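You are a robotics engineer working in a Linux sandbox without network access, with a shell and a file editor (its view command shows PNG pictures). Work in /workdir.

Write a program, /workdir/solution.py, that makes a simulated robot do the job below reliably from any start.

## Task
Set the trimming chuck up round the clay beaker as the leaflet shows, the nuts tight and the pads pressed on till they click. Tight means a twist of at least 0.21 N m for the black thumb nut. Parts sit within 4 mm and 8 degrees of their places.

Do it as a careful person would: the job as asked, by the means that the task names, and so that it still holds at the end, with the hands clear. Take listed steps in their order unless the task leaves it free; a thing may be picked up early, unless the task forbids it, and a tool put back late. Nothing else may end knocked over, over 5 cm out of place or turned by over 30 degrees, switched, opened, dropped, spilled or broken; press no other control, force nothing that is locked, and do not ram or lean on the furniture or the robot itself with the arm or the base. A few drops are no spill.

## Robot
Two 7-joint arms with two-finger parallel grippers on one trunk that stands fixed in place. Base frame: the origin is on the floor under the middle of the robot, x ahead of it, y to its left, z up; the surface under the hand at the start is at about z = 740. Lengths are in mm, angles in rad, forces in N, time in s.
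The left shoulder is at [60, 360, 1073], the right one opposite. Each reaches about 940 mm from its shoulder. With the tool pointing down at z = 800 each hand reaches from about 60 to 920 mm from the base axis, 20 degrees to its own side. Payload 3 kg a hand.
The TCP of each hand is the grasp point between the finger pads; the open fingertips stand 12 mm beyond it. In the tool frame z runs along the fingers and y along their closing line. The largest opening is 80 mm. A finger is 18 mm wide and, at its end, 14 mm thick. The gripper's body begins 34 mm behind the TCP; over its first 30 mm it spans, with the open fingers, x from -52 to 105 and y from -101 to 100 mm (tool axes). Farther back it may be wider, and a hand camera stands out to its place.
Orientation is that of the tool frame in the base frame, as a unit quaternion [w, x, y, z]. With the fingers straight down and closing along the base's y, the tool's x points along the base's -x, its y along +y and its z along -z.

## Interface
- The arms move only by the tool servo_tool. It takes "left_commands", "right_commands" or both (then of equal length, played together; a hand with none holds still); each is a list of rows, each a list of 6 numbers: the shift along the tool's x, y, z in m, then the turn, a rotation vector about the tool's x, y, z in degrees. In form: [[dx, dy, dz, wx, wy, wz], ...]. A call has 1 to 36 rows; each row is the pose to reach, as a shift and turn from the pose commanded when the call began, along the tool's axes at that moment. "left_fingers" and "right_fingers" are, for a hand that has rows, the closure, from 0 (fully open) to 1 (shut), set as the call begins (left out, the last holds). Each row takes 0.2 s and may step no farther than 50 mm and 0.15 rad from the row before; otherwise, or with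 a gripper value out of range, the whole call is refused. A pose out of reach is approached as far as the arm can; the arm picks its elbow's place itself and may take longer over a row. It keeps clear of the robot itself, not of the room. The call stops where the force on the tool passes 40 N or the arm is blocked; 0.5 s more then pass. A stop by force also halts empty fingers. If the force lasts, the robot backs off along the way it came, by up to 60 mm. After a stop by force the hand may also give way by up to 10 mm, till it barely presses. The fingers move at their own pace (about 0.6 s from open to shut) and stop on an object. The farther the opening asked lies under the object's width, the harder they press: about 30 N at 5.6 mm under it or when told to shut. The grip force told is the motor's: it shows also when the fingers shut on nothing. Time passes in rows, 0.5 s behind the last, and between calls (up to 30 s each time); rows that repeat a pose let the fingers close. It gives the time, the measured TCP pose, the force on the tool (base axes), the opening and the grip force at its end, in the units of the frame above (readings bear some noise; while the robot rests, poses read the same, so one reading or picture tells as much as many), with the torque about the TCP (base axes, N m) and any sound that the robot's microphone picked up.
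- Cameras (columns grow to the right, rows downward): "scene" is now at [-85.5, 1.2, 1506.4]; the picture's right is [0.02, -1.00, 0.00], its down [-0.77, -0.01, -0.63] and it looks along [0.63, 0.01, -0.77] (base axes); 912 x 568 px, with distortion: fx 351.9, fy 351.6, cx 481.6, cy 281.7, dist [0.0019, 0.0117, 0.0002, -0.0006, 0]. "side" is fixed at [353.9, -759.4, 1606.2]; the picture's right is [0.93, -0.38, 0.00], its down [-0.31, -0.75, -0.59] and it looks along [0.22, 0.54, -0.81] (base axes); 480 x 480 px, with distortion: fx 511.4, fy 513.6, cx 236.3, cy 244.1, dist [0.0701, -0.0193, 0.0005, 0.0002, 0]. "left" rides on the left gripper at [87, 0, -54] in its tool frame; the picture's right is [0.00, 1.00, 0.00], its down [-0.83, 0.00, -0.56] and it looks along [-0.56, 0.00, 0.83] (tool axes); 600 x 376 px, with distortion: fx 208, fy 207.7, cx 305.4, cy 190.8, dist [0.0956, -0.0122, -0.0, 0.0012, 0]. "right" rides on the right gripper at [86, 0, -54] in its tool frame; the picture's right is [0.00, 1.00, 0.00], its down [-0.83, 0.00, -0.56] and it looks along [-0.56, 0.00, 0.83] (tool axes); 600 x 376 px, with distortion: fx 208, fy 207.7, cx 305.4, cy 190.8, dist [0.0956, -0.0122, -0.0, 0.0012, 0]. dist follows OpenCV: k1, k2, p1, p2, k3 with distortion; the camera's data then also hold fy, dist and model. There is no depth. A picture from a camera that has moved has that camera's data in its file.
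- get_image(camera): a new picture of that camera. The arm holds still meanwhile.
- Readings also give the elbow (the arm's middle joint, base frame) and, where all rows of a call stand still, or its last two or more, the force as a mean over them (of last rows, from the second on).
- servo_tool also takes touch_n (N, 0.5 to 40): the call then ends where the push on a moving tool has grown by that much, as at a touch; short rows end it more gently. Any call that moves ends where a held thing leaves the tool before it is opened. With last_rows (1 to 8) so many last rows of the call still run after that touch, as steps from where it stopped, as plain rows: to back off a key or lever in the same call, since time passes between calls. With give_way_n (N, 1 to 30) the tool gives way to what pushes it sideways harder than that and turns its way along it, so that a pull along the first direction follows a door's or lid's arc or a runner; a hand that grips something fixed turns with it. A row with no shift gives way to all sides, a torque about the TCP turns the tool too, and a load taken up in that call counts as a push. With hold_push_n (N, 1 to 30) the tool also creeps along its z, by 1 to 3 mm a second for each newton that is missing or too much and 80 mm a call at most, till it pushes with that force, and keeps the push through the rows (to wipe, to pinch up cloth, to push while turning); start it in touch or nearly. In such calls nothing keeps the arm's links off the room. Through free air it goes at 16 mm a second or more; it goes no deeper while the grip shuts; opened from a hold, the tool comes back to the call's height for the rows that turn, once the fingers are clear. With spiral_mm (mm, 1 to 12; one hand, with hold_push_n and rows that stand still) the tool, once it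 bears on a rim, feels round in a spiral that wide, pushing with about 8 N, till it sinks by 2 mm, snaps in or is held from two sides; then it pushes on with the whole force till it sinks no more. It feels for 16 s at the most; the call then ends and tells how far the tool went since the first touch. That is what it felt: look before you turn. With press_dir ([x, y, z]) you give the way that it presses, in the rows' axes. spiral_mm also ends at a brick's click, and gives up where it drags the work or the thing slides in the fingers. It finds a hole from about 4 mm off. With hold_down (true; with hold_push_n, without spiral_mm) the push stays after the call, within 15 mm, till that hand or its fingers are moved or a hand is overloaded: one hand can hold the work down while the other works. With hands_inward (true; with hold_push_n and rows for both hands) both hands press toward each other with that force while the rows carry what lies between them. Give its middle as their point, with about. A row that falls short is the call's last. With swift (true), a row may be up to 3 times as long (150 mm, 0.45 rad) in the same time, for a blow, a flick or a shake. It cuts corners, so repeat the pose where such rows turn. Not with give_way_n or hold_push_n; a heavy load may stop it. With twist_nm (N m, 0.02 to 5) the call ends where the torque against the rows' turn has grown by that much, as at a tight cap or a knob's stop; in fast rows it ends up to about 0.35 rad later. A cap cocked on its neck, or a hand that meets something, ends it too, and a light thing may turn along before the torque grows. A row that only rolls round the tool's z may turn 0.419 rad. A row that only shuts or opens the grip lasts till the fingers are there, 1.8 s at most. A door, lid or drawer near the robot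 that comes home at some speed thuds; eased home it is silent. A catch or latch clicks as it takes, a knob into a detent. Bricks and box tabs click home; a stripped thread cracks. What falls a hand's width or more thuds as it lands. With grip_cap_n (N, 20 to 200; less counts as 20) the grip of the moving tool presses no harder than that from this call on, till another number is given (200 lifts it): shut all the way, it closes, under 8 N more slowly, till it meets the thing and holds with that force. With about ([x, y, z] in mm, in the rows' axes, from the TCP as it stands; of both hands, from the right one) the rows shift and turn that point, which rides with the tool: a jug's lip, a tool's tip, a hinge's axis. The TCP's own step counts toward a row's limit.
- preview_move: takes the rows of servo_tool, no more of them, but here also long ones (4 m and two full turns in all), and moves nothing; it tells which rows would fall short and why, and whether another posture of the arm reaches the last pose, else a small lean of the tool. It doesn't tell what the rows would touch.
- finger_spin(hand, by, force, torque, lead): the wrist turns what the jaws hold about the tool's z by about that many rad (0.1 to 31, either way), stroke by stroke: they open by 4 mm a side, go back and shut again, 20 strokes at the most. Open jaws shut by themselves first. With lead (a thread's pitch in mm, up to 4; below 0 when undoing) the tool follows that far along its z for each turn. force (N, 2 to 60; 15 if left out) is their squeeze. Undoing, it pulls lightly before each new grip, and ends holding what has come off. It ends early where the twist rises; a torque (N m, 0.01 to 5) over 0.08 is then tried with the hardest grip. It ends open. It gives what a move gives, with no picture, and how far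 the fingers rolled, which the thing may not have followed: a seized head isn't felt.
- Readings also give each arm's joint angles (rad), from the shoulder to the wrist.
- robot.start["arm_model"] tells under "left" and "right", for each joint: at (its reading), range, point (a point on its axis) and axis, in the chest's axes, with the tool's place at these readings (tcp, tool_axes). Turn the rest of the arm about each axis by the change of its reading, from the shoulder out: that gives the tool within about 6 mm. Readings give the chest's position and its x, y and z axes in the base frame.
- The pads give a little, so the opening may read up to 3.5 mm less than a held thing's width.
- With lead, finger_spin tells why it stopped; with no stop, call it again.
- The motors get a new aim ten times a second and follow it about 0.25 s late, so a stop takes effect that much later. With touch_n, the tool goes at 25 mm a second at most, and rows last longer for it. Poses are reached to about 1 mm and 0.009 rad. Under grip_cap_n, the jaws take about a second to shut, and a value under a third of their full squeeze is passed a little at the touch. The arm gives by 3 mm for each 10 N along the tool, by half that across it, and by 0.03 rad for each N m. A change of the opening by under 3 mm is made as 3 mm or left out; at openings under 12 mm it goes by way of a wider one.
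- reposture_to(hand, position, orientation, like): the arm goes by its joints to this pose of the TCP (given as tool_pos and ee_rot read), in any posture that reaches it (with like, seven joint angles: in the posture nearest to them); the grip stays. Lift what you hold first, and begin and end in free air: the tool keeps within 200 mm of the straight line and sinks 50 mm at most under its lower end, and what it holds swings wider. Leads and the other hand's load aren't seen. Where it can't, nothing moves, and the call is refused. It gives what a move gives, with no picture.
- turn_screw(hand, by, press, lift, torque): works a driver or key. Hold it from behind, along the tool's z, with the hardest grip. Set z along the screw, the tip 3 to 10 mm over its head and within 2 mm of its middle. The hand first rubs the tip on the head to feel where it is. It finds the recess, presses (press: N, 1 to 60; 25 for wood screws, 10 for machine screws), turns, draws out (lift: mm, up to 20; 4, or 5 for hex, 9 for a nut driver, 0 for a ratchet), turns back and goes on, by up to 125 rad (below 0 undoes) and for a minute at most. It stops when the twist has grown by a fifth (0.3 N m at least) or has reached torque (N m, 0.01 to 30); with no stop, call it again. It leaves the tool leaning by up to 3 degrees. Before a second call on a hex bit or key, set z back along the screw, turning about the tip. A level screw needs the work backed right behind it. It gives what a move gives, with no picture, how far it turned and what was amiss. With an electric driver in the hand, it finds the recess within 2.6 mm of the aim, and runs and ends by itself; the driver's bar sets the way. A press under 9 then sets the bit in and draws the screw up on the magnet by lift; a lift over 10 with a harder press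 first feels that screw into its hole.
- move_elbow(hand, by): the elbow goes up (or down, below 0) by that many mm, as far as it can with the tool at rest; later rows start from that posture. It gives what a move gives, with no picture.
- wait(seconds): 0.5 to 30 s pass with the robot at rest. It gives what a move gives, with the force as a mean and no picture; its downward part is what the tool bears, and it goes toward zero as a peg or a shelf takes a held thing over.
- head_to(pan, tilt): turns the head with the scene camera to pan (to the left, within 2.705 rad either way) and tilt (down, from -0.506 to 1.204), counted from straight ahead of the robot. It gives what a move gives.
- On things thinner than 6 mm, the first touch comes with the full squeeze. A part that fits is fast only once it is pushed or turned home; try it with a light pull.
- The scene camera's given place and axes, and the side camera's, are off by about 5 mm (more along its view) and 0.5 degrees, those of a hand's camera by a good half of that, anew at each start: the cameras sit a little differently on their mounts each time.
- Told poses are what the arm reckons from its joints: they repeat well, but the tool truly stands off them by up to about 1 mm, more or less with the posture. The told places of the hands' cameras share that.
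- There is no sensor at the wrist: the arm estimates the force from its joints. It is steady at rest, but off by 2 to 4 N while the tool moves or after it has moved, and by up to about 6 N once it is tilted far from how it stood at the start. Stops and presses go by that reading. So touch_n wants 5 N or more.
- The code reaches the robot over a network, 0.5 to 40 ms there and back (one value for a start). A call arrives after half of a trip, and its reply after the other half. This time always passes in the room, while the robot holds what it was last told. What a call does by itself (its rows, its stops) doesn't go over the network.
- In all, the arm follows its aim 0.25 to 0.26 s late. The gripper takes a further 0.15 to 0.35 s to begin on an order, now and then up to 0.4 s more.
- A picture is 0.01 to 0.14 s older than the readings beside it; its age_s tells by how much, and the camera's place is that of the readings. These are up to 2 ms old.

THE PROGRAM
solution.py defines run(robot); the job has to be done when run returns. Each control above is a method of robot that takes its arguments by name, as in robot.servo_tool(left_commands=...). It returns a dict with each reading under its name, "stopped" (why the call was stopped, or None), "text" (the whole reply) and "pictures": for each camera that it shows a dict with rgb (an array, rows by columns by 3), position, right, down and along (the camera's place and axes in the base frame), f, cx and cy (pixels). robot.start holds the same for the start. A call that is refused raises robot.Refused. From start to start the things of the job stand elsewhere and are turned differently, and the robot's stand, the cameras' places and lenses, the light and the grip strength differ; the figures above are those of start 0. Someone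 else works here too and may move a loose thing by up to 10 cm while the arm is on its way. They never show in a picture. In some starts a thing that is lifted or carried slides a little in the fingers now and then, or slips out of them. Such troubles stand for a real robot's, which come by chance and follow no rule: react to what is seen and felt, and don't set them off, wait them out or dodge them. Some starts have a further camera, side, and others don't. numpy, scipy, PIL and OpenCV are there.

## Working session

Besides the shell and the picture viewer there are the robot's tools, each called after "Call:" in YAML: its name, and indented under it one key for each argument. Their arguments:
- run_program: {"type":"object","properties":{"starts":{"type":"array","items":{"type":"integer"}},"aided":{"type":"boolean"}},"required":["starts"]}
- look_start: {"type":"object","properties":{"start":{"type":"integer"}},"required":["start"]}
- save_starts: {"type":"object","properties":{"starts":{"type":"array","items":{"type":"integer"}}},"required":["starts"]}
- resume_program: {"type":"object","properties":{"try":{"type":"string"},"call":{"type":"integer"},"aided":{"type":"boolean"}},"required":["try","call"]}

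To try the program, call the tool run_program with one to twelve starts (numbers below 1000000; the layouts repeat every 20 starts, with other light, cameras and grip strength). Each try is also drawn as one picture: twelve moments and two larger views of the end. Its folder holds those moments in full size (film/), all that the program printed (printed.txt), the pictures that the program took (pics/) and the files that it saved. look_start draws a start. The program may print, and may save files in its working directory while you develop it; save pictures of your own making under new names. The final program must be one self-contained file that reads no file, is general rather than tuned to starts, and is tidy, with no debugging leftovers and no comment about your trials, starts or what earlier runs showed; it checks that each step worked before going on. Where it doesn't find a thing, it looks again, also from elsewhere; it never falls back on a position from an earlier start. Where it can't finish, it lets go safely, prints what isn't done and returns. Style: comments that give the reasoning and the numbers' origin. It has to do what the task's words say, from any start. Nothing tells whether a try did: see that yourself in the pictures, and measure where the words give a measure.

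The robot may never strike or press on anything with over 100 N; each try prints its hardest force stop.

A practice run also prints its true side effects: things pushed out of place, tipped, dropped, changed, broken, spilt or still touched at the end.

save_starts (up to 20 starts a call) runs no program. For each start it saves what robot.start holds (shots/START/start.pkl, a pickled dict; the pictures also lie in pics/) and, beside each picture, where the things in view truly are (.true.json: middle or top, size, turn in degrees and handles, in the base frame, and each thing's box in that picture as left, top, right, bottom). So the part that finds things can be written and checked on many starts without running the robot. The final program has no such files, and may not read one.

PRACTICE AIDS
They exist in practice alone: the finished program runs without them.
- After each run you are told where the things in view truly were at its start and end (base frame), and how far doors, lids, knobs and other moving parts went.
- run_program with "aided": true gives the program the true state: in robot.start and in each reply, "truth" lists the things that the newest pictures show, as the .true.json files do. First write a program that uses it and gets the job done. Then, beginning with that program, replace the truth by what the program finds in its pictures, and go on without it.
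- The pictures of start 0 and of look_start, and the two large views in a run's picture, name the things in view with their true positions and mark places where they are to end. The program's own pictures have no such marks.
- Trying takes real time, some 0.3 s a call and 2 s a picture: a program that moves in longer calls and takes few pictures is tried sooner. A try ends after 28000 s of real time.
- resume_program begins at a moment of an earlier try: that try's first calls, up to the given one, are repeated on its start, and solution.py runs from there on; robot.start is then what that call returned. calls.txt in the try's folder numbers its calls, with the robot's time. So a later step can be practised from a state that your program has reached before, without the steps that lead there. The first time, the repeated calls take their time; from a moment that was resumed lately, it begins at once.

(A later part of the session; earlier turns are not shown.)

```bash
cd /workdir; cat > lib0.py <<'EOF'
import numpy as np, cv2, pickle
from scipy.spatial.transform import Rotation as Rot
DOWN=np.array([[-1.,0,0],[0,1,0],[0,0,-1]])
def Rz(a): return Rot.from_rotvec([0,0,np.radians(a)]).as_matrix()
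def Ry(a): return Rot.from_rotvec([0,np.radians(a),0]).as_matrix()
def Rx(a): return Rot.from_rotvec([np.radians(a),0,0]).as_matrix()
def quat2R(q): return Rot.from_quat([q[1],q[2],q[3],q[0]]).as_matrix()
class Bot:
    def __init__(s,robot):
        s.r=robot; s.last=robot.start
    def pose(s,h):
        return np.array(s.last[h+'_tool_pos'],float),quat2R(s.last[h+'_ee_rot'])
    def move(s,h,p,R=None,fingers=None,step=40,rstep=0.13,**kw):
        p0,R0=s.pose(h)
        if R is None: R=R0
        d=R0.T@(np.array(p,float)-p0); w=Rot.from_matrix(R0.T@R).as_rotvec()
        n=max(1,int(np.ceil(max(np.linalg.norm(d)/step,np.linalg.norm(w)/rstep))))
        rows=[list(d*k/n/1000)+list(np.degrees(w)*k/n) for k in range(1,n+1)]
        a={h+'_commands':rows}
        if fingers is not None: a[h+'_fingers']=fingers
        s.last=s.r.servo_tool(**a,**kw)
        p1,R1=s.pose(h)
        print(h,'to',np.round(p,1),'at',p1,'rot err',np.round(np.degrees(Rot.from_matrix(R.T@R1).magnitude()),2),s.last['stopped'],list(s.last.get('pictures',{})), s.last[h+'_joint angles'])
        return s.last
    def cam_to(s,h,cp,R):
        return s.move(h,np.array(cp)-R@np.array([87,0,-54.]),R)
    def pic(s,c):
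        r=s.r.get_image(camera=c); return r['pictures'][c]
EOF
cat lib0.py > solution.py; cat >> solution.py <<'EOF'
def run(robot):
    b=Bot(robot)
    print([m for m in dir(robot) if not m.startswith('_')])
    R=Ry(-35)@DOWN
    b.move('left',[450,350,1050],DOWN)
    r=b.cam_to('right',[620,-325,1000],R); print(r['text'])
    r=robot.get_image(camera='right'); print(r['text']); print(r.keys())
    for z,x in ((1010,720),(930,690),(870,665)):
        for y in (-250,-400):
            b.cam_to('right',[x-30,y,z+40],Ry(-20)@DOWN); b.pic('right')
    b.move('right',[600,-325,1100],DOWN)
    b.move('right',[400,-450,1100],DOWN)
    b.pic('scene')
EOF
```

```text
(no output)
```

Call:
run_program:
  starts: [0]

```text
start 0: the program ran to its end; ended at 18 s after 18 calls; force stops 0; side effects: none; picture: runs/003_start0/film.png
truly, at the start (base frame, mm): chuck plate middle [565.0, -75.0, 789.0], turned -90.0 degrees; chuck jaw middle [548.0, 126.0, 761.0], turned 54.0 degrees; nylon washer middle [580.0, -245.0, 766.0], turned -90.0 degrees; steel chuck post middle [655.0, -265.0, 787.0], turned -90.0 degrees; chuck jaw middle [571.0, 343.0, 749.0], turned -178.0 degrees; nylon washer middle [580.0, -295.0, 766.0], turned -90.0 degrees; steel chuck post middle [655.0, -320.0, 787.0], turned -90.0 degrees; chuck jaw middle [671.0, 225.0, 761.0], turned -135.0 degrees; nylon washer middle [580.0, -345.0, 766.0], turned -90.0 degrees; steel chuck post middle [655.0, -375.0, 787.0], turned -90.0 degrees; cork mat middle [435.0, 105.0, 758.0], turned -90.0 degrees; wooden centring cone middle [401.0, 200.0, 771.0], turned 47.0 degrees; upturned clay beaker middle [429.0, 346.0, 768.0], turned -174.0 degrees; brass trimming spinner middle [406.0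, 37.0, 762.0], turned 111.0 degrees; black thumb nut middle [534.0, -256.0, 760.0], turned 126.0 degrees; rubber pad middle [417.0, -108.0, 765.0], turned 118.0 degrees
truly, at the end (base frame, mm): chuck plate middle [565.0, -75.0, 789.0], turned -90.0 degrees; chuck jaw middle [548.0, 126.0, 761.0], turned 54.0 degrees; nylon washer middle [580.0, -245.0, 766.0], turned -90.0 degrees; steel chuck post middle [655.0, -265.0, 787.0], turned -90.0 degrees; chuck jaw middle [571.0, 343.0, 749.0], turned -178.0 degrees; nylon washer middle [580.0, -295.0, 766.0], turned -90.0 degrees; steel chuck post middle [655.0, -320.0, 787.0], turned -90.0 degrees; chuck jaw middle [671.0, 225.0, 761.0], turned -135.0 degrees; nylon washer middle [580.0, -345.0, 766.0], turned -90.0 degrees; steel chuck post middle [655.0, -375.0, 787.0], turned -90.0 degrees; cork mat middle [435.0, 105.0, 758.0], turned -90.0 degrees; wooden centring cone middle [401.0, 200.0, 771.0], turned 47.0 degrees; upturned clay beaker middle [429.0, 346.0, 768.0], turned -174.0 degrees; brass trimming spinner middle [406.0, 37.0, 762.0], turned 111.0 degrees; black thumb nut middle [534.0, -256.0, 760.0], turned 126.0 degrees; rubber pad middle [417.0, -108.0, 765.0], turned 118.0 degrees
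['Refused', 'start']
left to [ 450  350 1050] at [ 450.8  348.7 1050. ] rot err 0.2 None [] [0.188, -0.464, -0.152, 2.594, -0.082, 1.005, 0.094]
right to [ 722.2 -325.  1005.7] at [ 721.8 -324.4 1006.3] rot err 0.14 None [] [0.07, 0.244, -0.03, 2.173, -0.143, 0.117, 0.18]
t: 4.1
left_tool_pos: [450.8, 348.8, 1049.9]
left_ee_rot: [0.001, 0.001, 1.0, 0.001]
left_force: [0.0, -0.5, -0.6]
left_torque: [0.09, 0.07, -0.05]
left_opening: 80.0
left_gripper_force: 0.1
left_joint angles: [0.187, -0.464, -0.152, 2.595, -0.084, 1.005, 0.094]
left_elbow: [-4.9, 384.9, 1392.1]
right_tool_pos: [721.8, -324.4, 1006.3]
right_ee_rot: [0.3, 0.0, 0.954, 0.001]
right_force: [1.1, -0.7, 1.7]
right_torque: [0.18, 0.14, 0.03]
right_opening: 80.0
right_gripper_force: 0.1
right_joint angles: [0.07, 0.244, -0.03, 2.173, -0.143, 0.117, 0.18]
right_elbow: [215.9, -351.7, 1360.2]
right joints allow a turn about the tool's z of: [2.793, -4.538]
chest position: [0.1, -0.2, 1073.1]
chest axes: [[1.0, 0.0001, -0.0001], [-0.0001, 1.0, 0.0], [0.0001, 0.0, 1.0]]
head pan, tilt: [0.016, 0.885]
taken
dict_keys(['stopped', 'text', 'taken', 'pictures'])
right to [ 790.2 -250.  1029. ] at [ 790.3 -250.1 1028.4] rot err 0.36 None [] [0.145, 0.459, 0.016, 1.649, -0.103, 0.689, 0.227]
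right to [ 790.2 -400.  1029. ] at [ 790.7 -399.3 1028.5] rot err 0.39 None [] [-0.079, 0.436, 0.024, 1.689, 0.024, 0.667, -0.075]
right to [ 760.2 -250.   949. ] at [ 760.9 -251.2  948.7] rot err 0.53 None [] [0.173, 0.48, -0.016, 1.84, -0.12, 0.478, 0.26]
right to [ 760.2 -400.   949. ] at [ 760.  -399.8  949. ] rot err 0.44 None [] [-0.098, 0.459, 0.042, 1.873, 0.016, 0.466, -0.079]
right to [ 735.2 -250.   889. ] at [ 735.8 -250.4  888.9] rot err 0.36 None [] [0.199, 0.525, -0.042, 1.953, -0.108, 0.316, 0.264]
right to [ 735.2 -400.   889. ] at [ 734.9 -399.8  889.5] rot err 0.25 None [] [-0.12, 0.504, 0.061, 1.986, -0.007, 0.307, -0.068]
right to [ 600 -325 1100] at [ 600.7 -323.8 1098.5] rot err 0.32 None [] [-0.023, -0.037, 0.089, 2.04, 0.0, 1.138, 0.072]
right to [ 400 -450 1100] at [ 400.1 -450.3 1100.3] rot err 0.23 None [] [-0.147, -0.644, -0.098, 2.597, -0.065, 1.187, -0.206]
```

```bash
cd /workdir; ls runs/003_start0 runs/003_start0/pics; cat runs/003_start0/calls.txt | cut -c1-150 | head; python3 -c "
import cv2,glob,numpy as np
fs=sorted(glob.glob('runs/003_start0/pics/*right.png'))
print(fs)
ims=[cv2.imread(f)[::-1,::-1] for f in fs]
ims=ims[-7:]
cv2.imwrite('tmp/a.png',cv2.resize(ims[0],None,fx=2.5,fy=2.5,interpolation=cv2.INTER_CUBIC))
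cv2.imwrite('tmp/b.png',np.vstack([np.hstack(ims[1+2*i:3+2*i]) for i in range(3)]))
"
```

```text
runs/003_start0:
calls.txt
film
film.png
pics
printed.txt
solution.py

runs/003_start0/pics:
000_left.json
000_left.png
000_right.json
000_right.png
000_scene.json
000_scene.png
000_side.json
000_side.png
003_right.json
003_right.png
006_right.json
006_right.png
008_right.json
008_right.png
010_right.json
010_right.png
013_right.json
013_right.png
015_right.json
015_right.png
017_right.json
017_right.png
021_scene.json
021_scene.png
1 2.5 s servo_tool
2 4.1 s servo_tool
3 4.1 s get_image
4 5.2 s servo_tool
5 5.2 s get_image
6 7.4 s servo_tool
7 7.4 s get_image
8 8.9 s servo_tool
9 8.9 s get_image
10 10.3 s servo_tool
['runs/003_start0/pics/000_right.png', 'runs/003_start0/pics/003_right.png', 'runs/003_start0/pics/006_right.png', 'runs/003_start0/pics/008_right.png', 'runs/003_start0/pics/010_right.png', 'runs/003_start0/pics/013_right.png', 'runs/003_start0/pics/015_right.png', 'runs/003_start0/pics/017_right.png']
```

View /workdir/tmp/a.png

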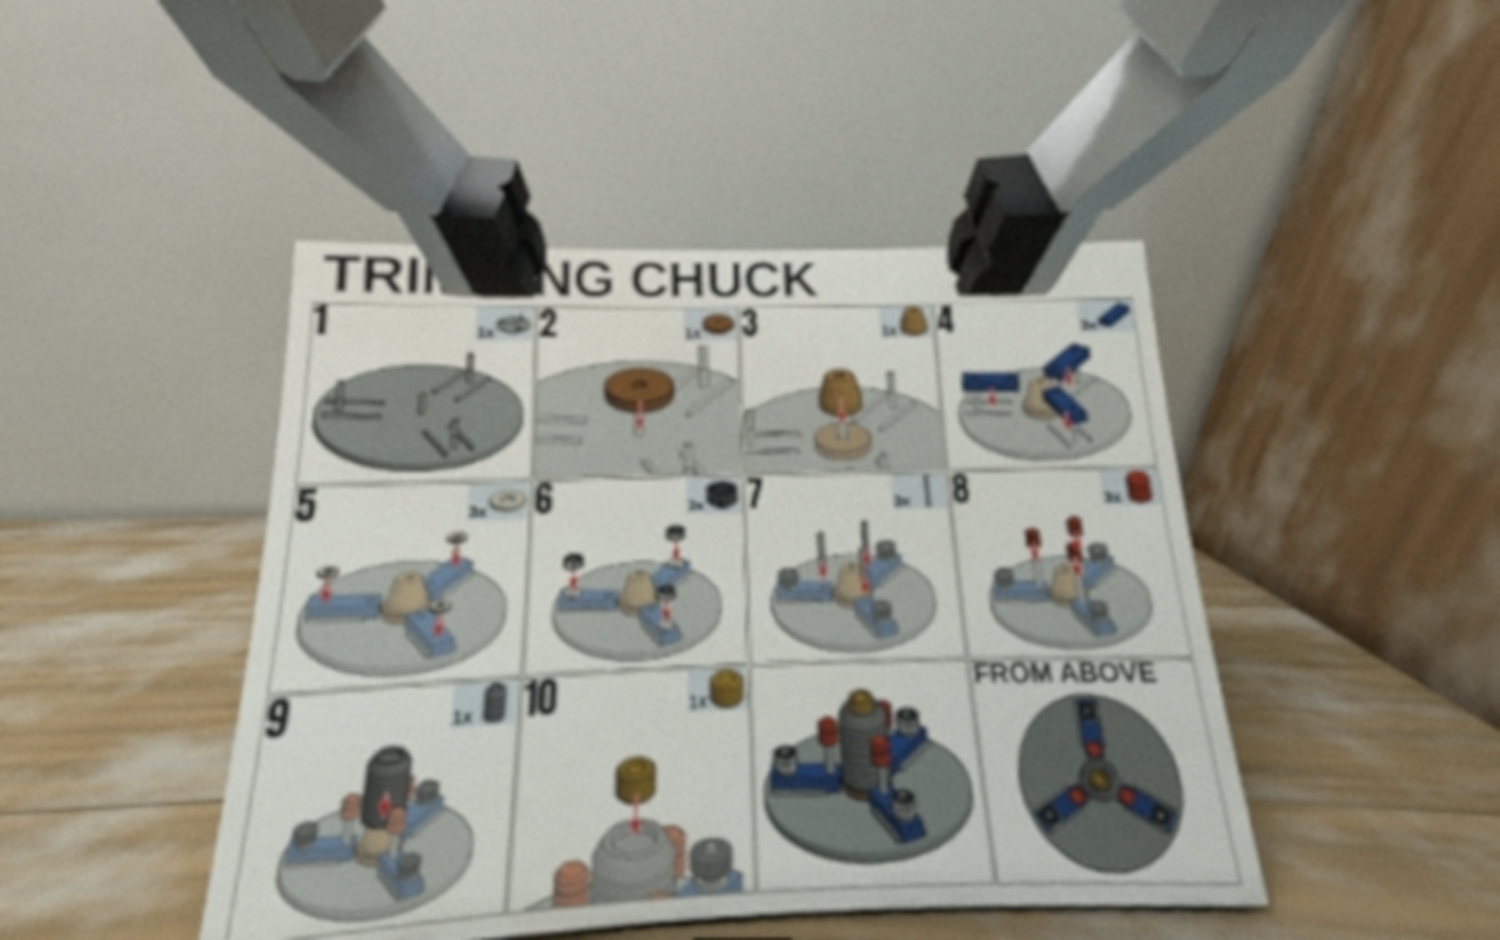

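View /workdir/tmp/b.png

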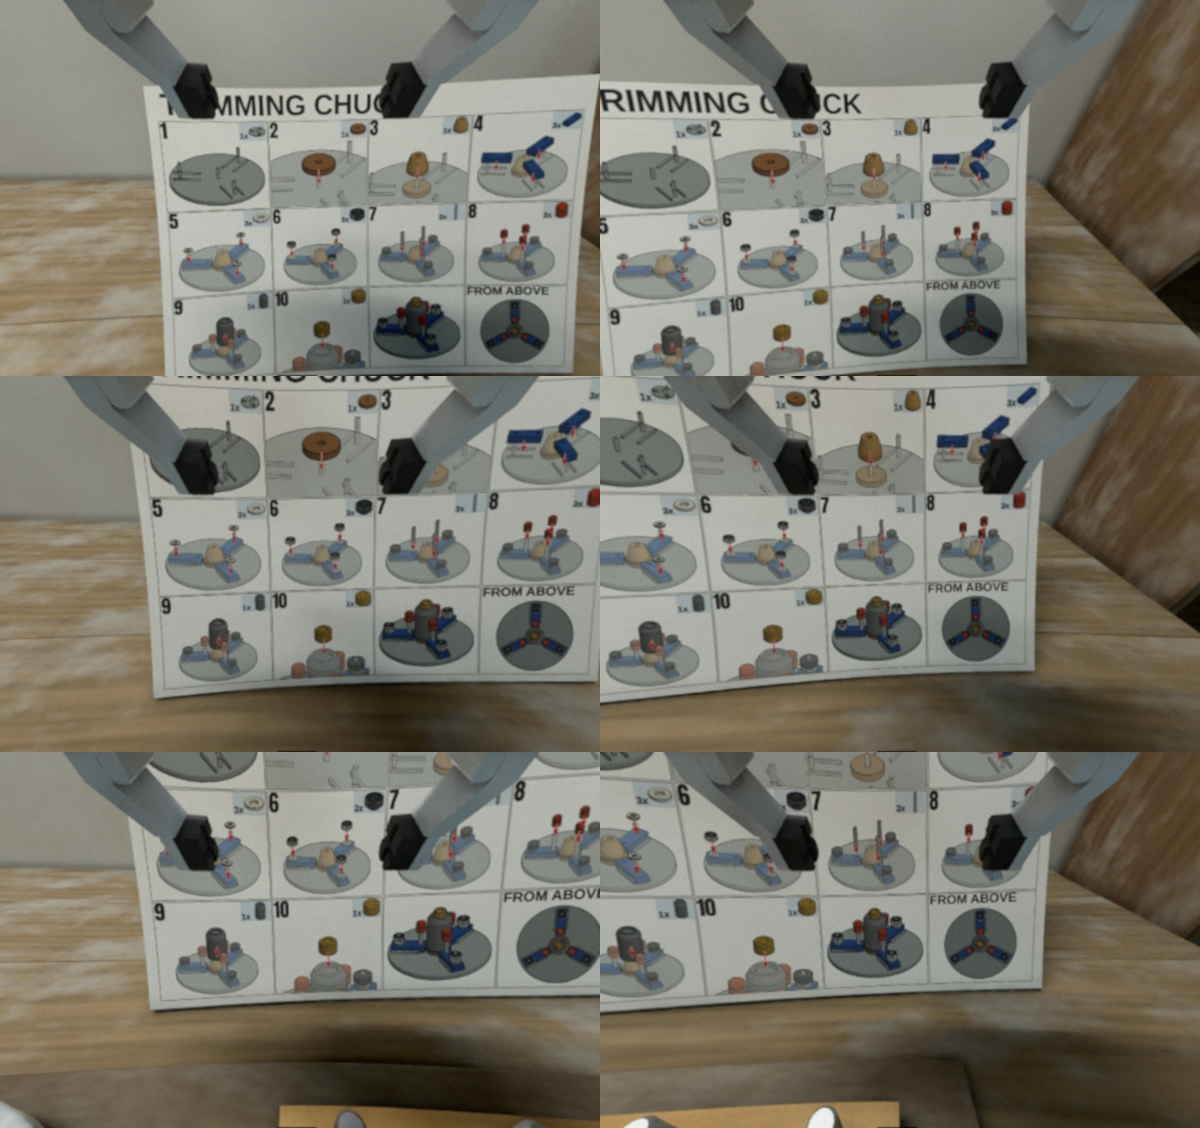

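```bash
cd /workdir; cat lib0.py > solution.py; cat >> solution.py <<'EOF'
def look(b,h,t,dist,pitch,yaw=0):
    # camera looks at t from dist; pitch = tool tilt
    R=Rz(yaw)@Ry(-pitch)@DOWN
    al=R@np.array([-0.56,0,0.83])
    b.cam_to(h,np.array(t)-al*dist,R); return b.pic(h)
def run(robot):
    b=Bot(robot)
    b.move('right',[450,-450,1050],DOWN)
    h='left'
    look(b,h,[565,-75,790],220,-25)
    look(b,h,[565,-75,800],170,10)
    look(b,h,[520,0,800],120,15)
    look(b,h,[650,-75,800],120,0)
    look(b,h,[548,126,760],110,-10)
    look(b,h,[548,126,760],120,25)
    look(b,h,[420,70,760],110,-5)
    look(b,h,[420,70,760],130,25)
    look(b,h,[401,200,770],110,-5)
    look(b,h,[401,200,770],130,25)
    look(b,h,[429,346,770],160,-10)
    b.move(h,[429,346,950],DOWN)
    look(b,h,[429,346,770],160,20,60)
    b.move(h,[429,346,950],DOWN)
    look(b,h,[417,-108,765],110,-5)
    look(b,h,[417,-108,765],130,15)
    b.move(h,[429,0,950],DOWN)
    b.move(h,[429,346,1050],DOWN)
    h='right'
    look(b,h,[560,-270,765],110,-5)
    look(b,h,[560,-270,765],120,20)
    look(b,h,[655,-320,790],120,15)
    look(b,h,[655,-320,790],130,-20)
    b.move(h,[450,-450,950],DOWN)
    look(b,h,[380,-450,750],110,-5)
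    look(b,h,[500,-460,750],110,-5)
    b.move(h,[450,-450,1050],DOWN)
EOF
```

```text
(no output)
```

Call:
run_program:
  starts: [0]

```text
start 0: the program ran to its end; ended at 52 s after 47 calls; force stops 0; side effects: none; picture: runs/004_start0/film.png
truly, at the start (base frame, mm): chuck plate middle [565.0, -75.0, 789.0], turned -90.0 degrees; chuck jaw middle [548.0, 126.0, 761.0], turned 54.0 degrees; nylon washer middle [580.0, -245.0, 766.0], turned -90.0 degrees; steel chuck post middle [655.0, -265.0, 787.0], turned -90.0 degrees; chuck jaw middle [571.0, 343.0, 749.0], turned -178.0 degrees; nylon washer middle [580.0, -295.0, 766.0], turned -90.0 degrees; steel chuck post middle [655.0, -320.0, 787.0], turned -90.0 degrees; chuck jaw middle [671.0, 225.0, 761.0], turned -135.0 degrees; nylon washer middle [580.0, -345.0, 766.0], turned -90.0 degrees; steel chuck post middle [655.0, -375.0, 787.0], turned -90.0 degrees; cork mat middle [435.0, 105.0, 758.0], turned -90.0 degrees; wooden centring cone middle [401.0, 200.0, 771.0], turned 47.0 degrees; upturned clay beaker middle [429.0, 346.0, 768.0], turned -174.0 degrees; brass trimming spinner middle [406.0, 37.0, 762.0], turned 111.0 degrees; black thumb nut middle [534.0, -256.0, 760.0], turned 126.0 degrees; rubber pad middle [417.0, -108.0, 765.0], turned 118.0 degrees
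truly, at the end (base frame, mm): chuck plate middle [565.0, -71.0, 789.0], turned -87.0 degrees; chuck jaw middle [548.0, 126.0, 761.0], turned 54.0 degrees; nylon washer middle [580.0, -245.0, 766.0], turned -90.0 degrees; steel chuck post middle [655.0, -264.0, 787.0], turned -90.0 degrees; chuck jaw middle [571.0, 343.0, 749.0], turned -178.0 degrees; nylon washer middle [580.0, -295.0, 766.0], turned -90.0 degrees; steel chuck post middle [655.0, -319.0, 787.0], turned -90.0 degrees; chuck jaw middle [671.0, 225.0, 761.0], turned -135.0 degrees; nylon washer middle [580.0, -345.0, 766.0], turned -90.0 degrees; steel chuck post middle [655.0, -374.0, 787.0], turned -90.0 degrees; cork mat middle [435.0, 105.0, 758.0], turned -90.0 degrees; wooden centring cone middle [401.0, 200.0, 771.0], turned 47.0 degrees; upturned clay beaker middle [429.0, 346.0, 768.0], turned -174.0 degrees; brass trimming spinner middle [406.0, 37.0, 762.0], turned 111.0 degrees; black thumb nut middle [534.0, -256.0, 760.0], turned 126.0 degrees; rubber pad middle [417.0, -108.0, 765.0], turned 118.0 degrees
48.3  69.2 795.4] rot err 0.43 None [] [0.475, 0.386, 0.148, 2.389, -0.019, 0.436, 0.632]
left to [410.1  70.  814.9] at [410.3  71.3 814.7] rot err 0.33 None [] [1.663, 0.482, -0.995, 2.63, -0.845, -0.131, 1.649]
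left to [429.6 200.  804.9] at [429.1 199.  805.5] rot err 0.45 None [] [0.274, 0.209, 0.122, 2.653, 0.007, 0.358, 0.382]
left to [391.1 200.  824.9] at [392.  199.3 825. ] rot err 0.37 None [] [1.77, 0.632, -1.349, 2.896, -0.892, -0.492, 1.504]
left to [440.1 346.  848.1] at [439.8 347.  848.7] rot err 0.17 None [] [0.571, 0.054, -0.527, 2.676, 0.061, 0.593, -0.014]
left to [429 346 950] at [428.6 346.  949.4] rot err 0.43 None [] [0.431, -0.368, -0.424, 2.78, -0.237, 0.716, 0.216]
left to [414.3 320.5 843.2] at [415.  319.6 843.3] rot err 0.43 None [] [-1.143, -0.885, 1.798, 2.801, 1.288, 0.536, 0.517]
left to [429 346 950] at [429.1 345.9 950.2] rot err 0.11 None [] [-0.993, -0.675, 1.107, 2.733, 0.78, 0.922, -0.534]
left to [ 445.6 -108.   799.9] at [ 446.2 -107.7  798.9] rot err 0.32 None [] [-1.401, -0.969, 2.173, 1.862, 1.056, 1.005, 0.246]
left to [ 416.8 -108.   820.7] at [ 416.9 -107.3  820.4] rot err 0.31 None [] [-1.087, -0.986, 2.073, 2.091, 1.105, 0.642, 0.318]
left to [429   0 950] at [ 4.279e+02 -8.000e-01  9.509e+02] rot err 0.23 None [] [-0.941, -0.661, 1.653, 2.262, 0.817, 0.998, 0.213]
left to [ 429  346 1050] at [ 430.2  345.8 1050.9] rot err 0.28 None [] [-0.801, -0.737, 0.775, 2.616, 0.536, 1.159, -0.403]
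right to [ 588.6 -270.   799.9] at [ 589.1 -269.6  799.2] rot err 0.28 None [] [0.143, 0.475, 0.023, 2.189, 0.003, 0.569, 0.161]
right to [ 563.  -270.   814.6] at [ 563.1 -270.7  815.6] rot err 0.47 None [] [0.401, 0.386, -0.225, 2.543, -0.115, -0.127, 0.325]
right to [ 662.3 -320.   839.2] at [ 662.1 -319.7  838.2] rot err 0.48 None [] [0.042, 0.464, 0.017, 2.194, -0.096, 0.23, 0.143]
right to [ 686.8 -320.   835.8] at [ 686.6 -319.9  836.3] rot err 0.51 None [] [0.002, 0.733, 0.066, 1.562, -0.019, 1.19, 0.073]
right to [ 450 -450  950] at [ 451.4 -451.   950.4] rot err 0.16 None [] [-0.173, -0.241, -0.056, 2.688, -0.023, 0.696, -0.211]
right to [ 408.6 -450.   784.9] at [ 408.8 -449.6  786. ] rot err 0.29 None [] [-0.182, 0.211, -0.065, 2.77, -0.03, 0.243, -0.218]
right to [ 528.6 -460.   784.9] at [ 527.3 -460.8  783.7] rot err 0.04 None [] [-0.169, 0.405, -0.038, 2.391, -0.005, 0.429, -0.201]
right to [ 450 -450 1050] at [ 451.5 -449.6 1050.2] rot err 0.53 None [] [-0.171, -0.419, -0.051, 2.559, -0.03, 1.007, -0.199]
```

```bash
cd /workdir; cat > mont.py <<'EOF'
import cv2,glob,numpy as np,sys
def mont(fs,out,cols=2,sc=1.0,flip=True,crop=None):
    ims=[]
    for f in fs:
        im=cv2.imread(f) if isinstance(f,str) else f
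        if crop: im=im[crop[1]:crop[3],crop[0]:crop[2]]
        if flip: im=im[::-1,::-1]
        im=cv2.resize(im,None,fx=sc,fy=sc,interpolation=cv2.INTER_CUBIC)
        if isinstance(f,str): cv2.putText(im,f.split('/')[-1][:-4],(3,14),0,0.5,(0,255,255),1)
        ims.append(im)
    H=max(i.shape[0] for i in ims); W=max(i.shape[1] for i in ims)
    ims=[cv2.copyMakeBorder(i,0,H-i.shape[0],0,W-i.shape[1],0) for i in ims]
    while len(ims)%cols: ims.append(np.zeros_like(ims[0]))
    cv2.imwrite(out,np.vstack([np.hstack(ims[i:i+cols]) for i in range(0,len(ims),cols)]))
EOF
python3 -c "
from mont import *
fs=sorted(glob.glob('runs/004_start0/pics/*.png'))[4:]
print(fs)
mont(fs[:4],'tmp/a.png',2,1.4)
mont(fs[4:10],'tmp/b.png',3,2,crop=(170,80,430,300))
mont(fs[10:14],'tmp/c.png',2,2,crop=(120,60,480,320))
mont(fs[14:],'tmp/d.png',2,1.3)
"
```

```text
['runs/004_start0/pics/003_left.png', 'runs/004_start0/pics/006_left.png', 'runs/004_start0/pics/008_left.png', 'runs/004_start0/pics/010_left.png', 'runs/004_start0/pics/012_left.png', 'runs/004_start0/pics/015_left.png', 'runs/004_start0/pics/017_left.png', 'runs/004_start0/pics/019_left.png', 'runs/004_start0/pics/021_left.png', 'runs/004_start0/pics/024_left.png', 'runs/004_start0/pics/026_left.png', 'runs/004_start0/pics/030_left.png', 'runs/004_start0/pics/034_left.png', 'runs/004_start0/pics/036_left.png', 'runs/004_start0/pics/041_right.png', 'runs/004_start0/pics/043_right.png', 'runs/004_start0/pics/045_right.png', 'runs/004_start0/pics/048_right.png', 'runs/004_start0/pics/051_right.png', 'runs/004_start0/pics/054_right.png']
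```

View /workdir/tmp/a.png

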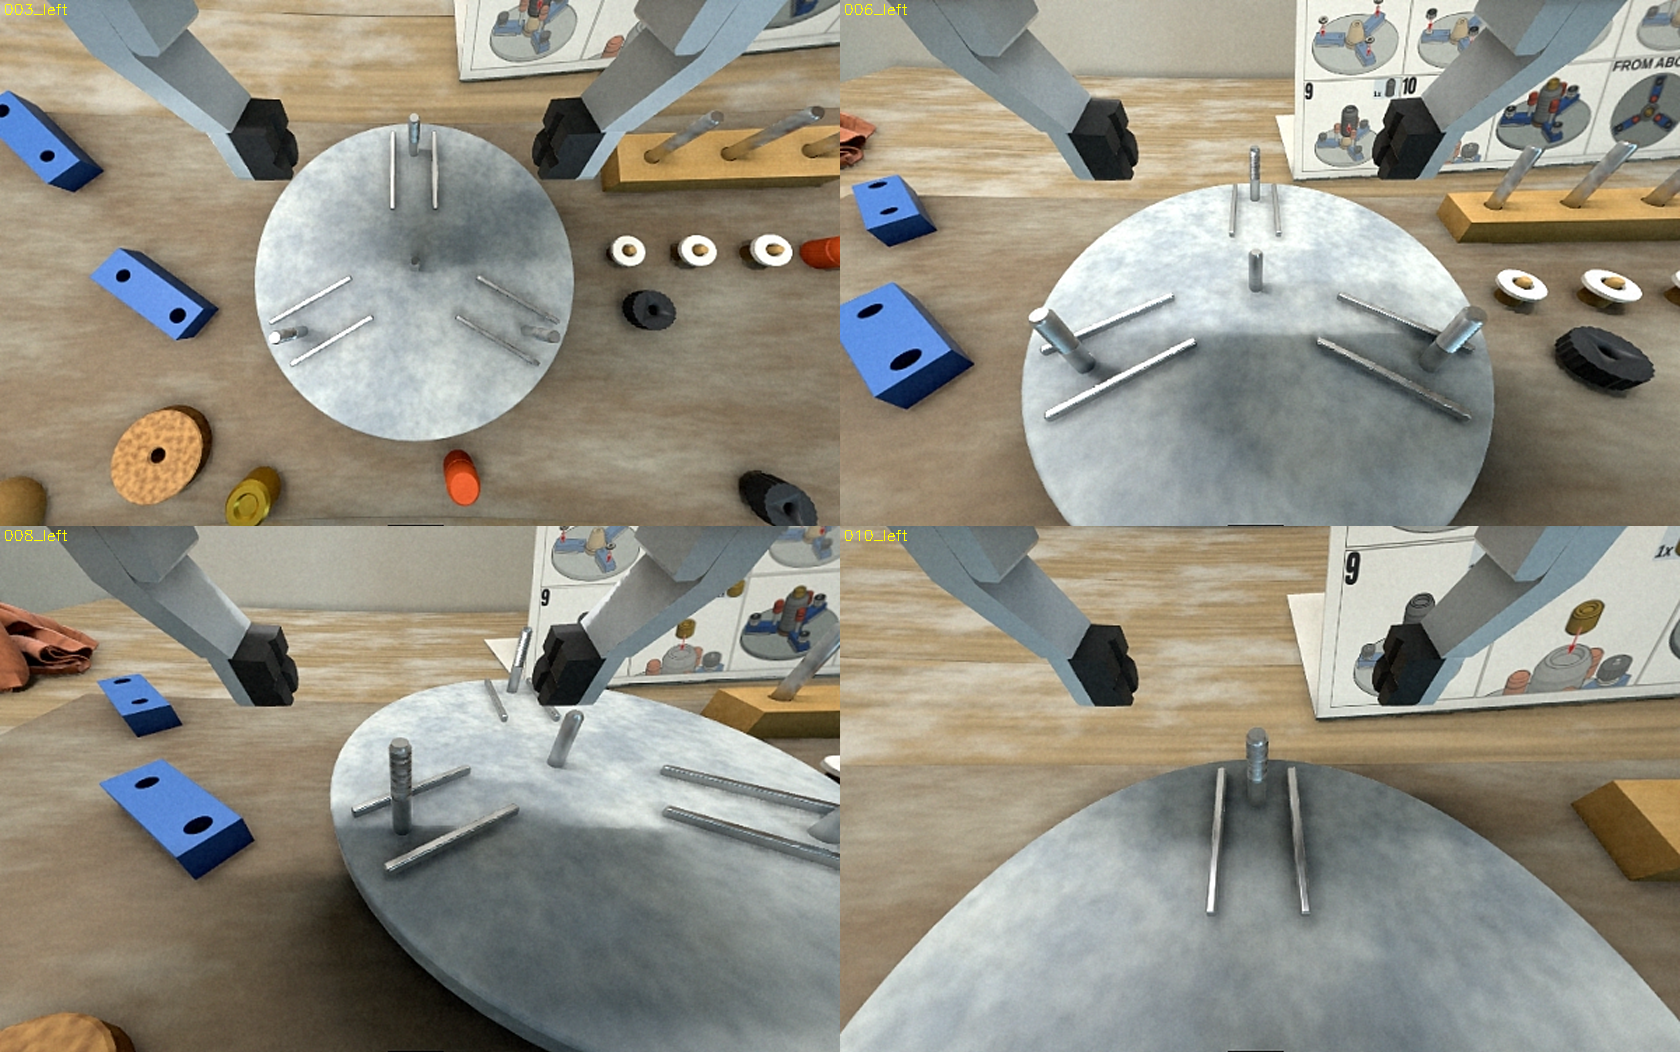

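View /workdir/tmp/b.png

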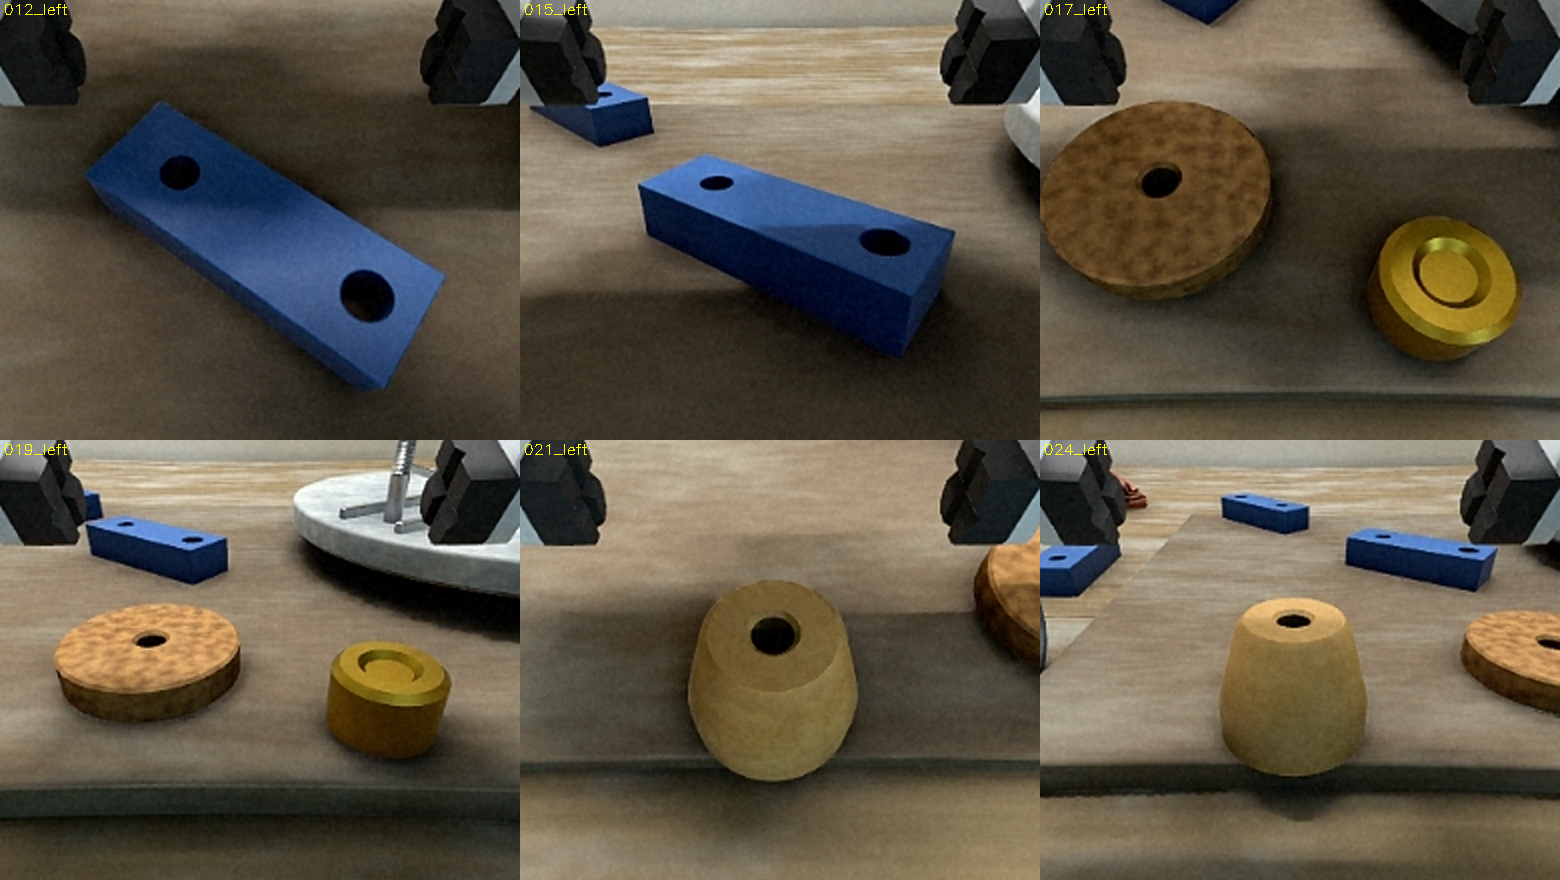

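View /workdir/tmp/c.png

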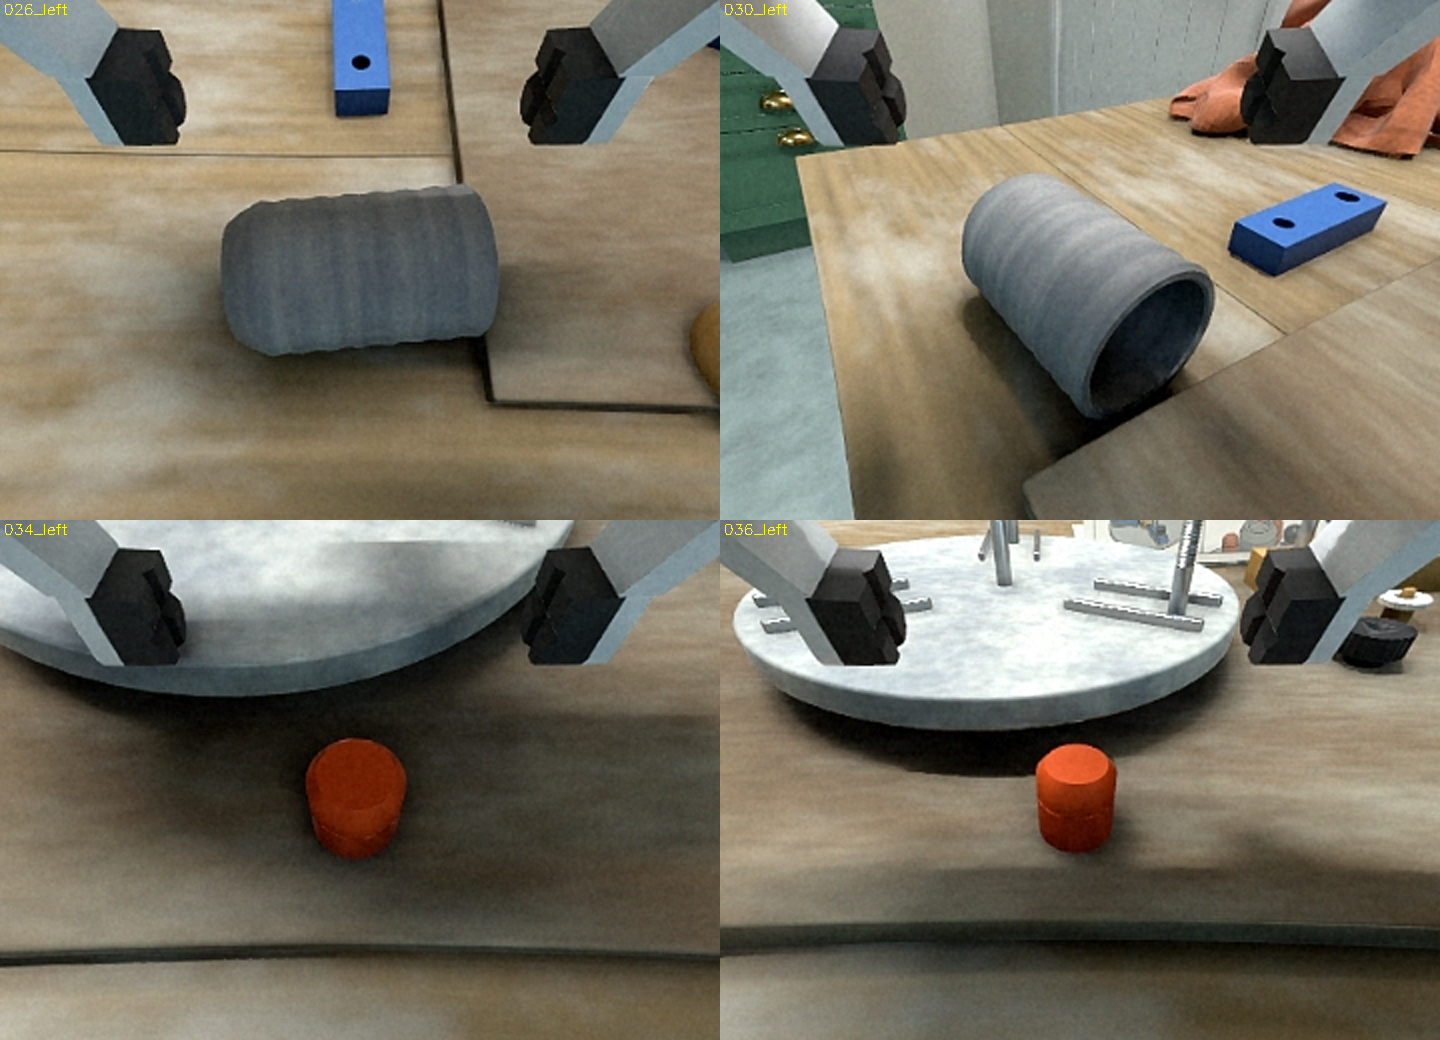

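View /workdir/tmp/d.png

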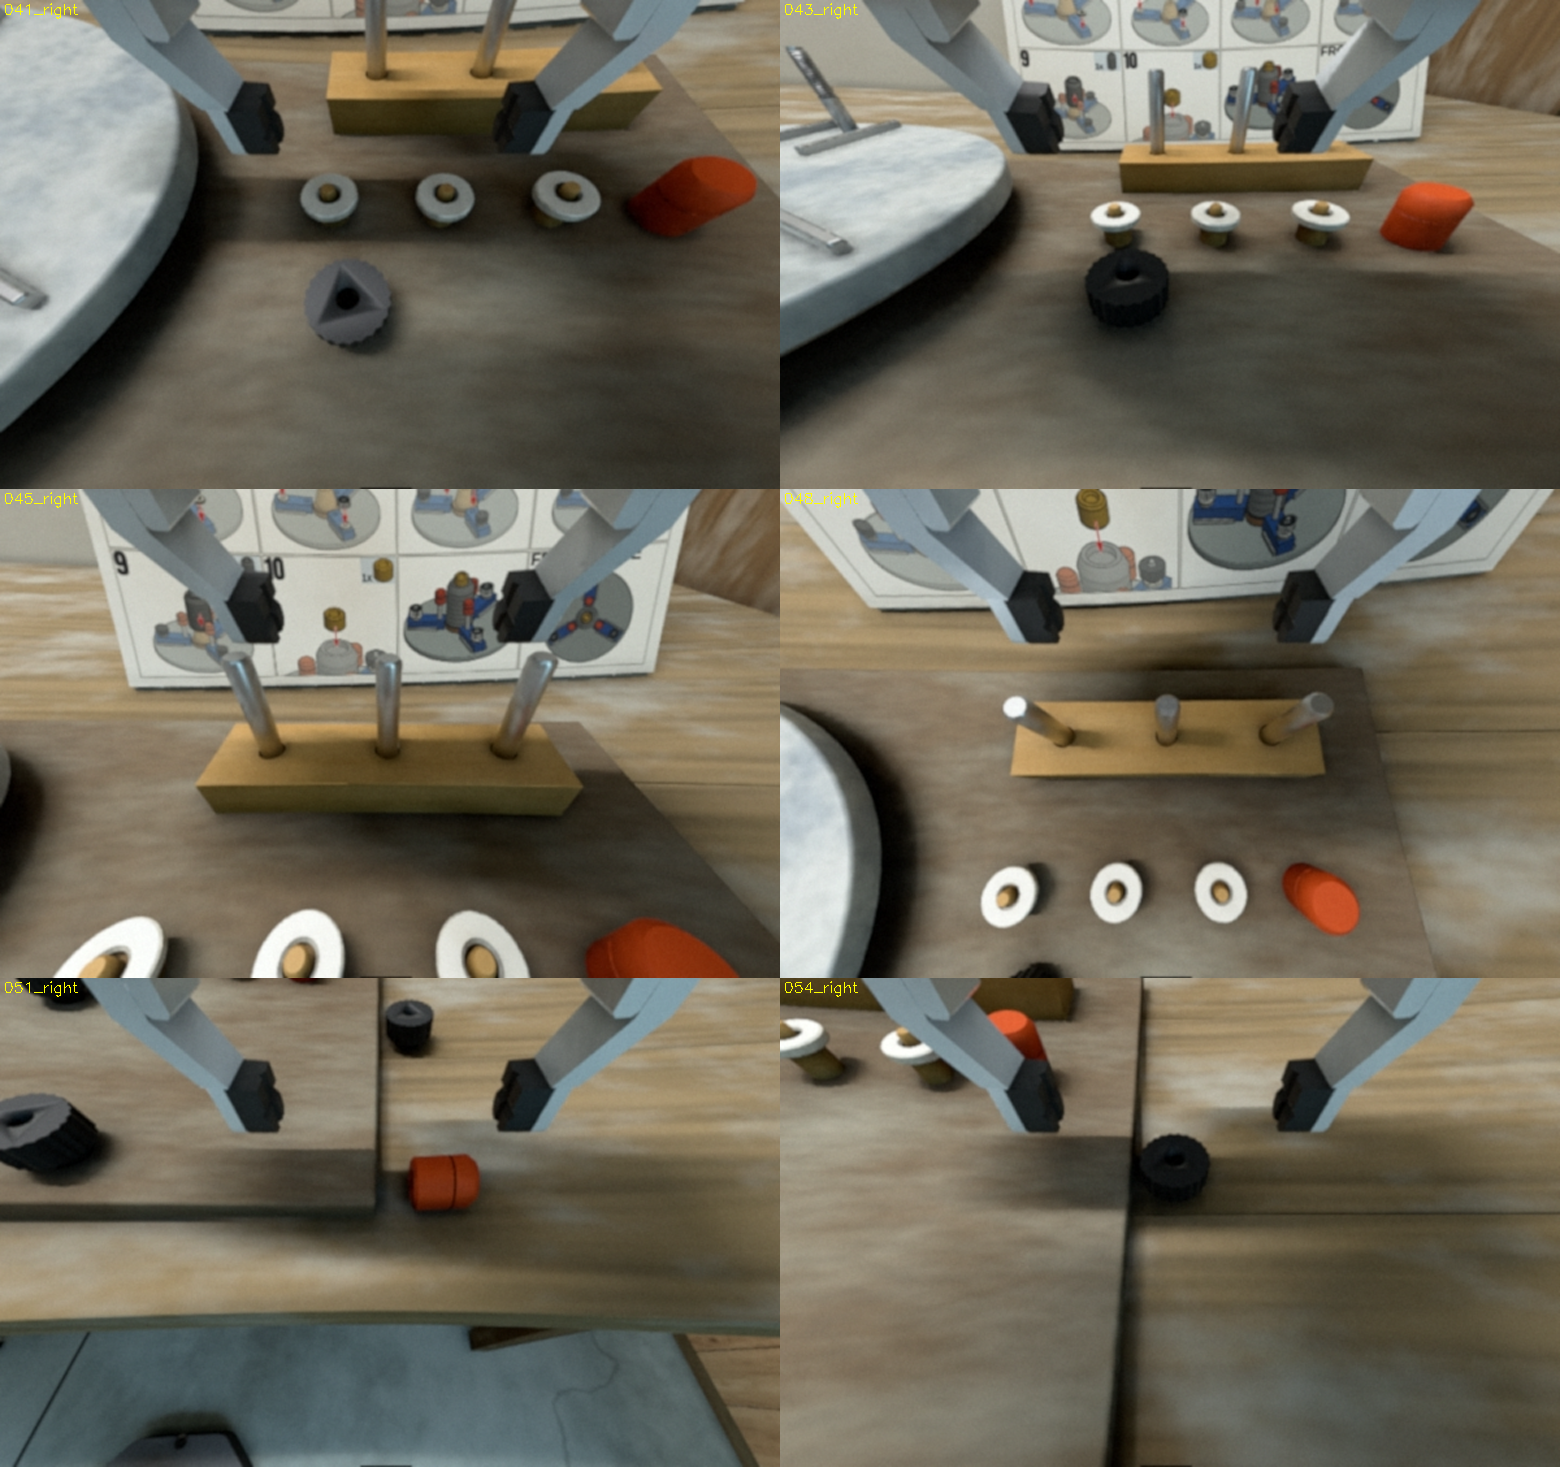

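```bash
cd /workdir
cat lib0.py > solution.py; cat >> solution.py <<'EOF'
def aim(b,h,cp,t,up=(0,0,1)):
    al=np.array(t,float)-cp; al/=np.linalg.norm(al)
    dn=np.array(up,float)-al*(al@up); dn/=np.linalg.norm(dn)
    rt=np.cross(dn,al)
    C=np.array([[0,1,0],[-0.826,0,-0.563],[-0.563,0,0.826]]).T
    R=np.array([rt,dn,al]).T@C.T
    b.cam_to(h,cp,R)
    return b.pic(h)
def run(robot):
    b=Bot(robot)
    print(len(robot.start['truth']), robot.start['truth'][0])
    b.move('left',[450,350,1050],DOWN)
    b.cam_to('right',[600,-350,950],Ry(25)@DOWN)
    r=robot.get_image(camera='right')
    print([(t['name'],t['centre'],t['tilt']) for t in r['truth']])
    b.move('right',[520,-420,820],DOWN)
    r=robot.get_image(camera='right')
    print([(t['name'],t['centre'],t['tilt']) for t in r['truth']])
    b.move('right',[500,-350,1050],DOWN)
    b.move('right',[500,-100,1100],DOWN)
    aim(b,'left',np.array([480,200,1150]),[500,-100,1130])
    b.move('right',[500,-100,1100],Rz(90)@DOWN)
    b.pic('left')
    b.move('right',[500,-100,1100],Rz(45)@DOWN,fingers=0.7)
    b.pic('left');b.pic('right')
    b.move('right',[500,-100,1100],Rz(0)@DOWN,fingers=1)
    b.pic('left');b.pic('right')
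EOF
```

```text
(no output)
```

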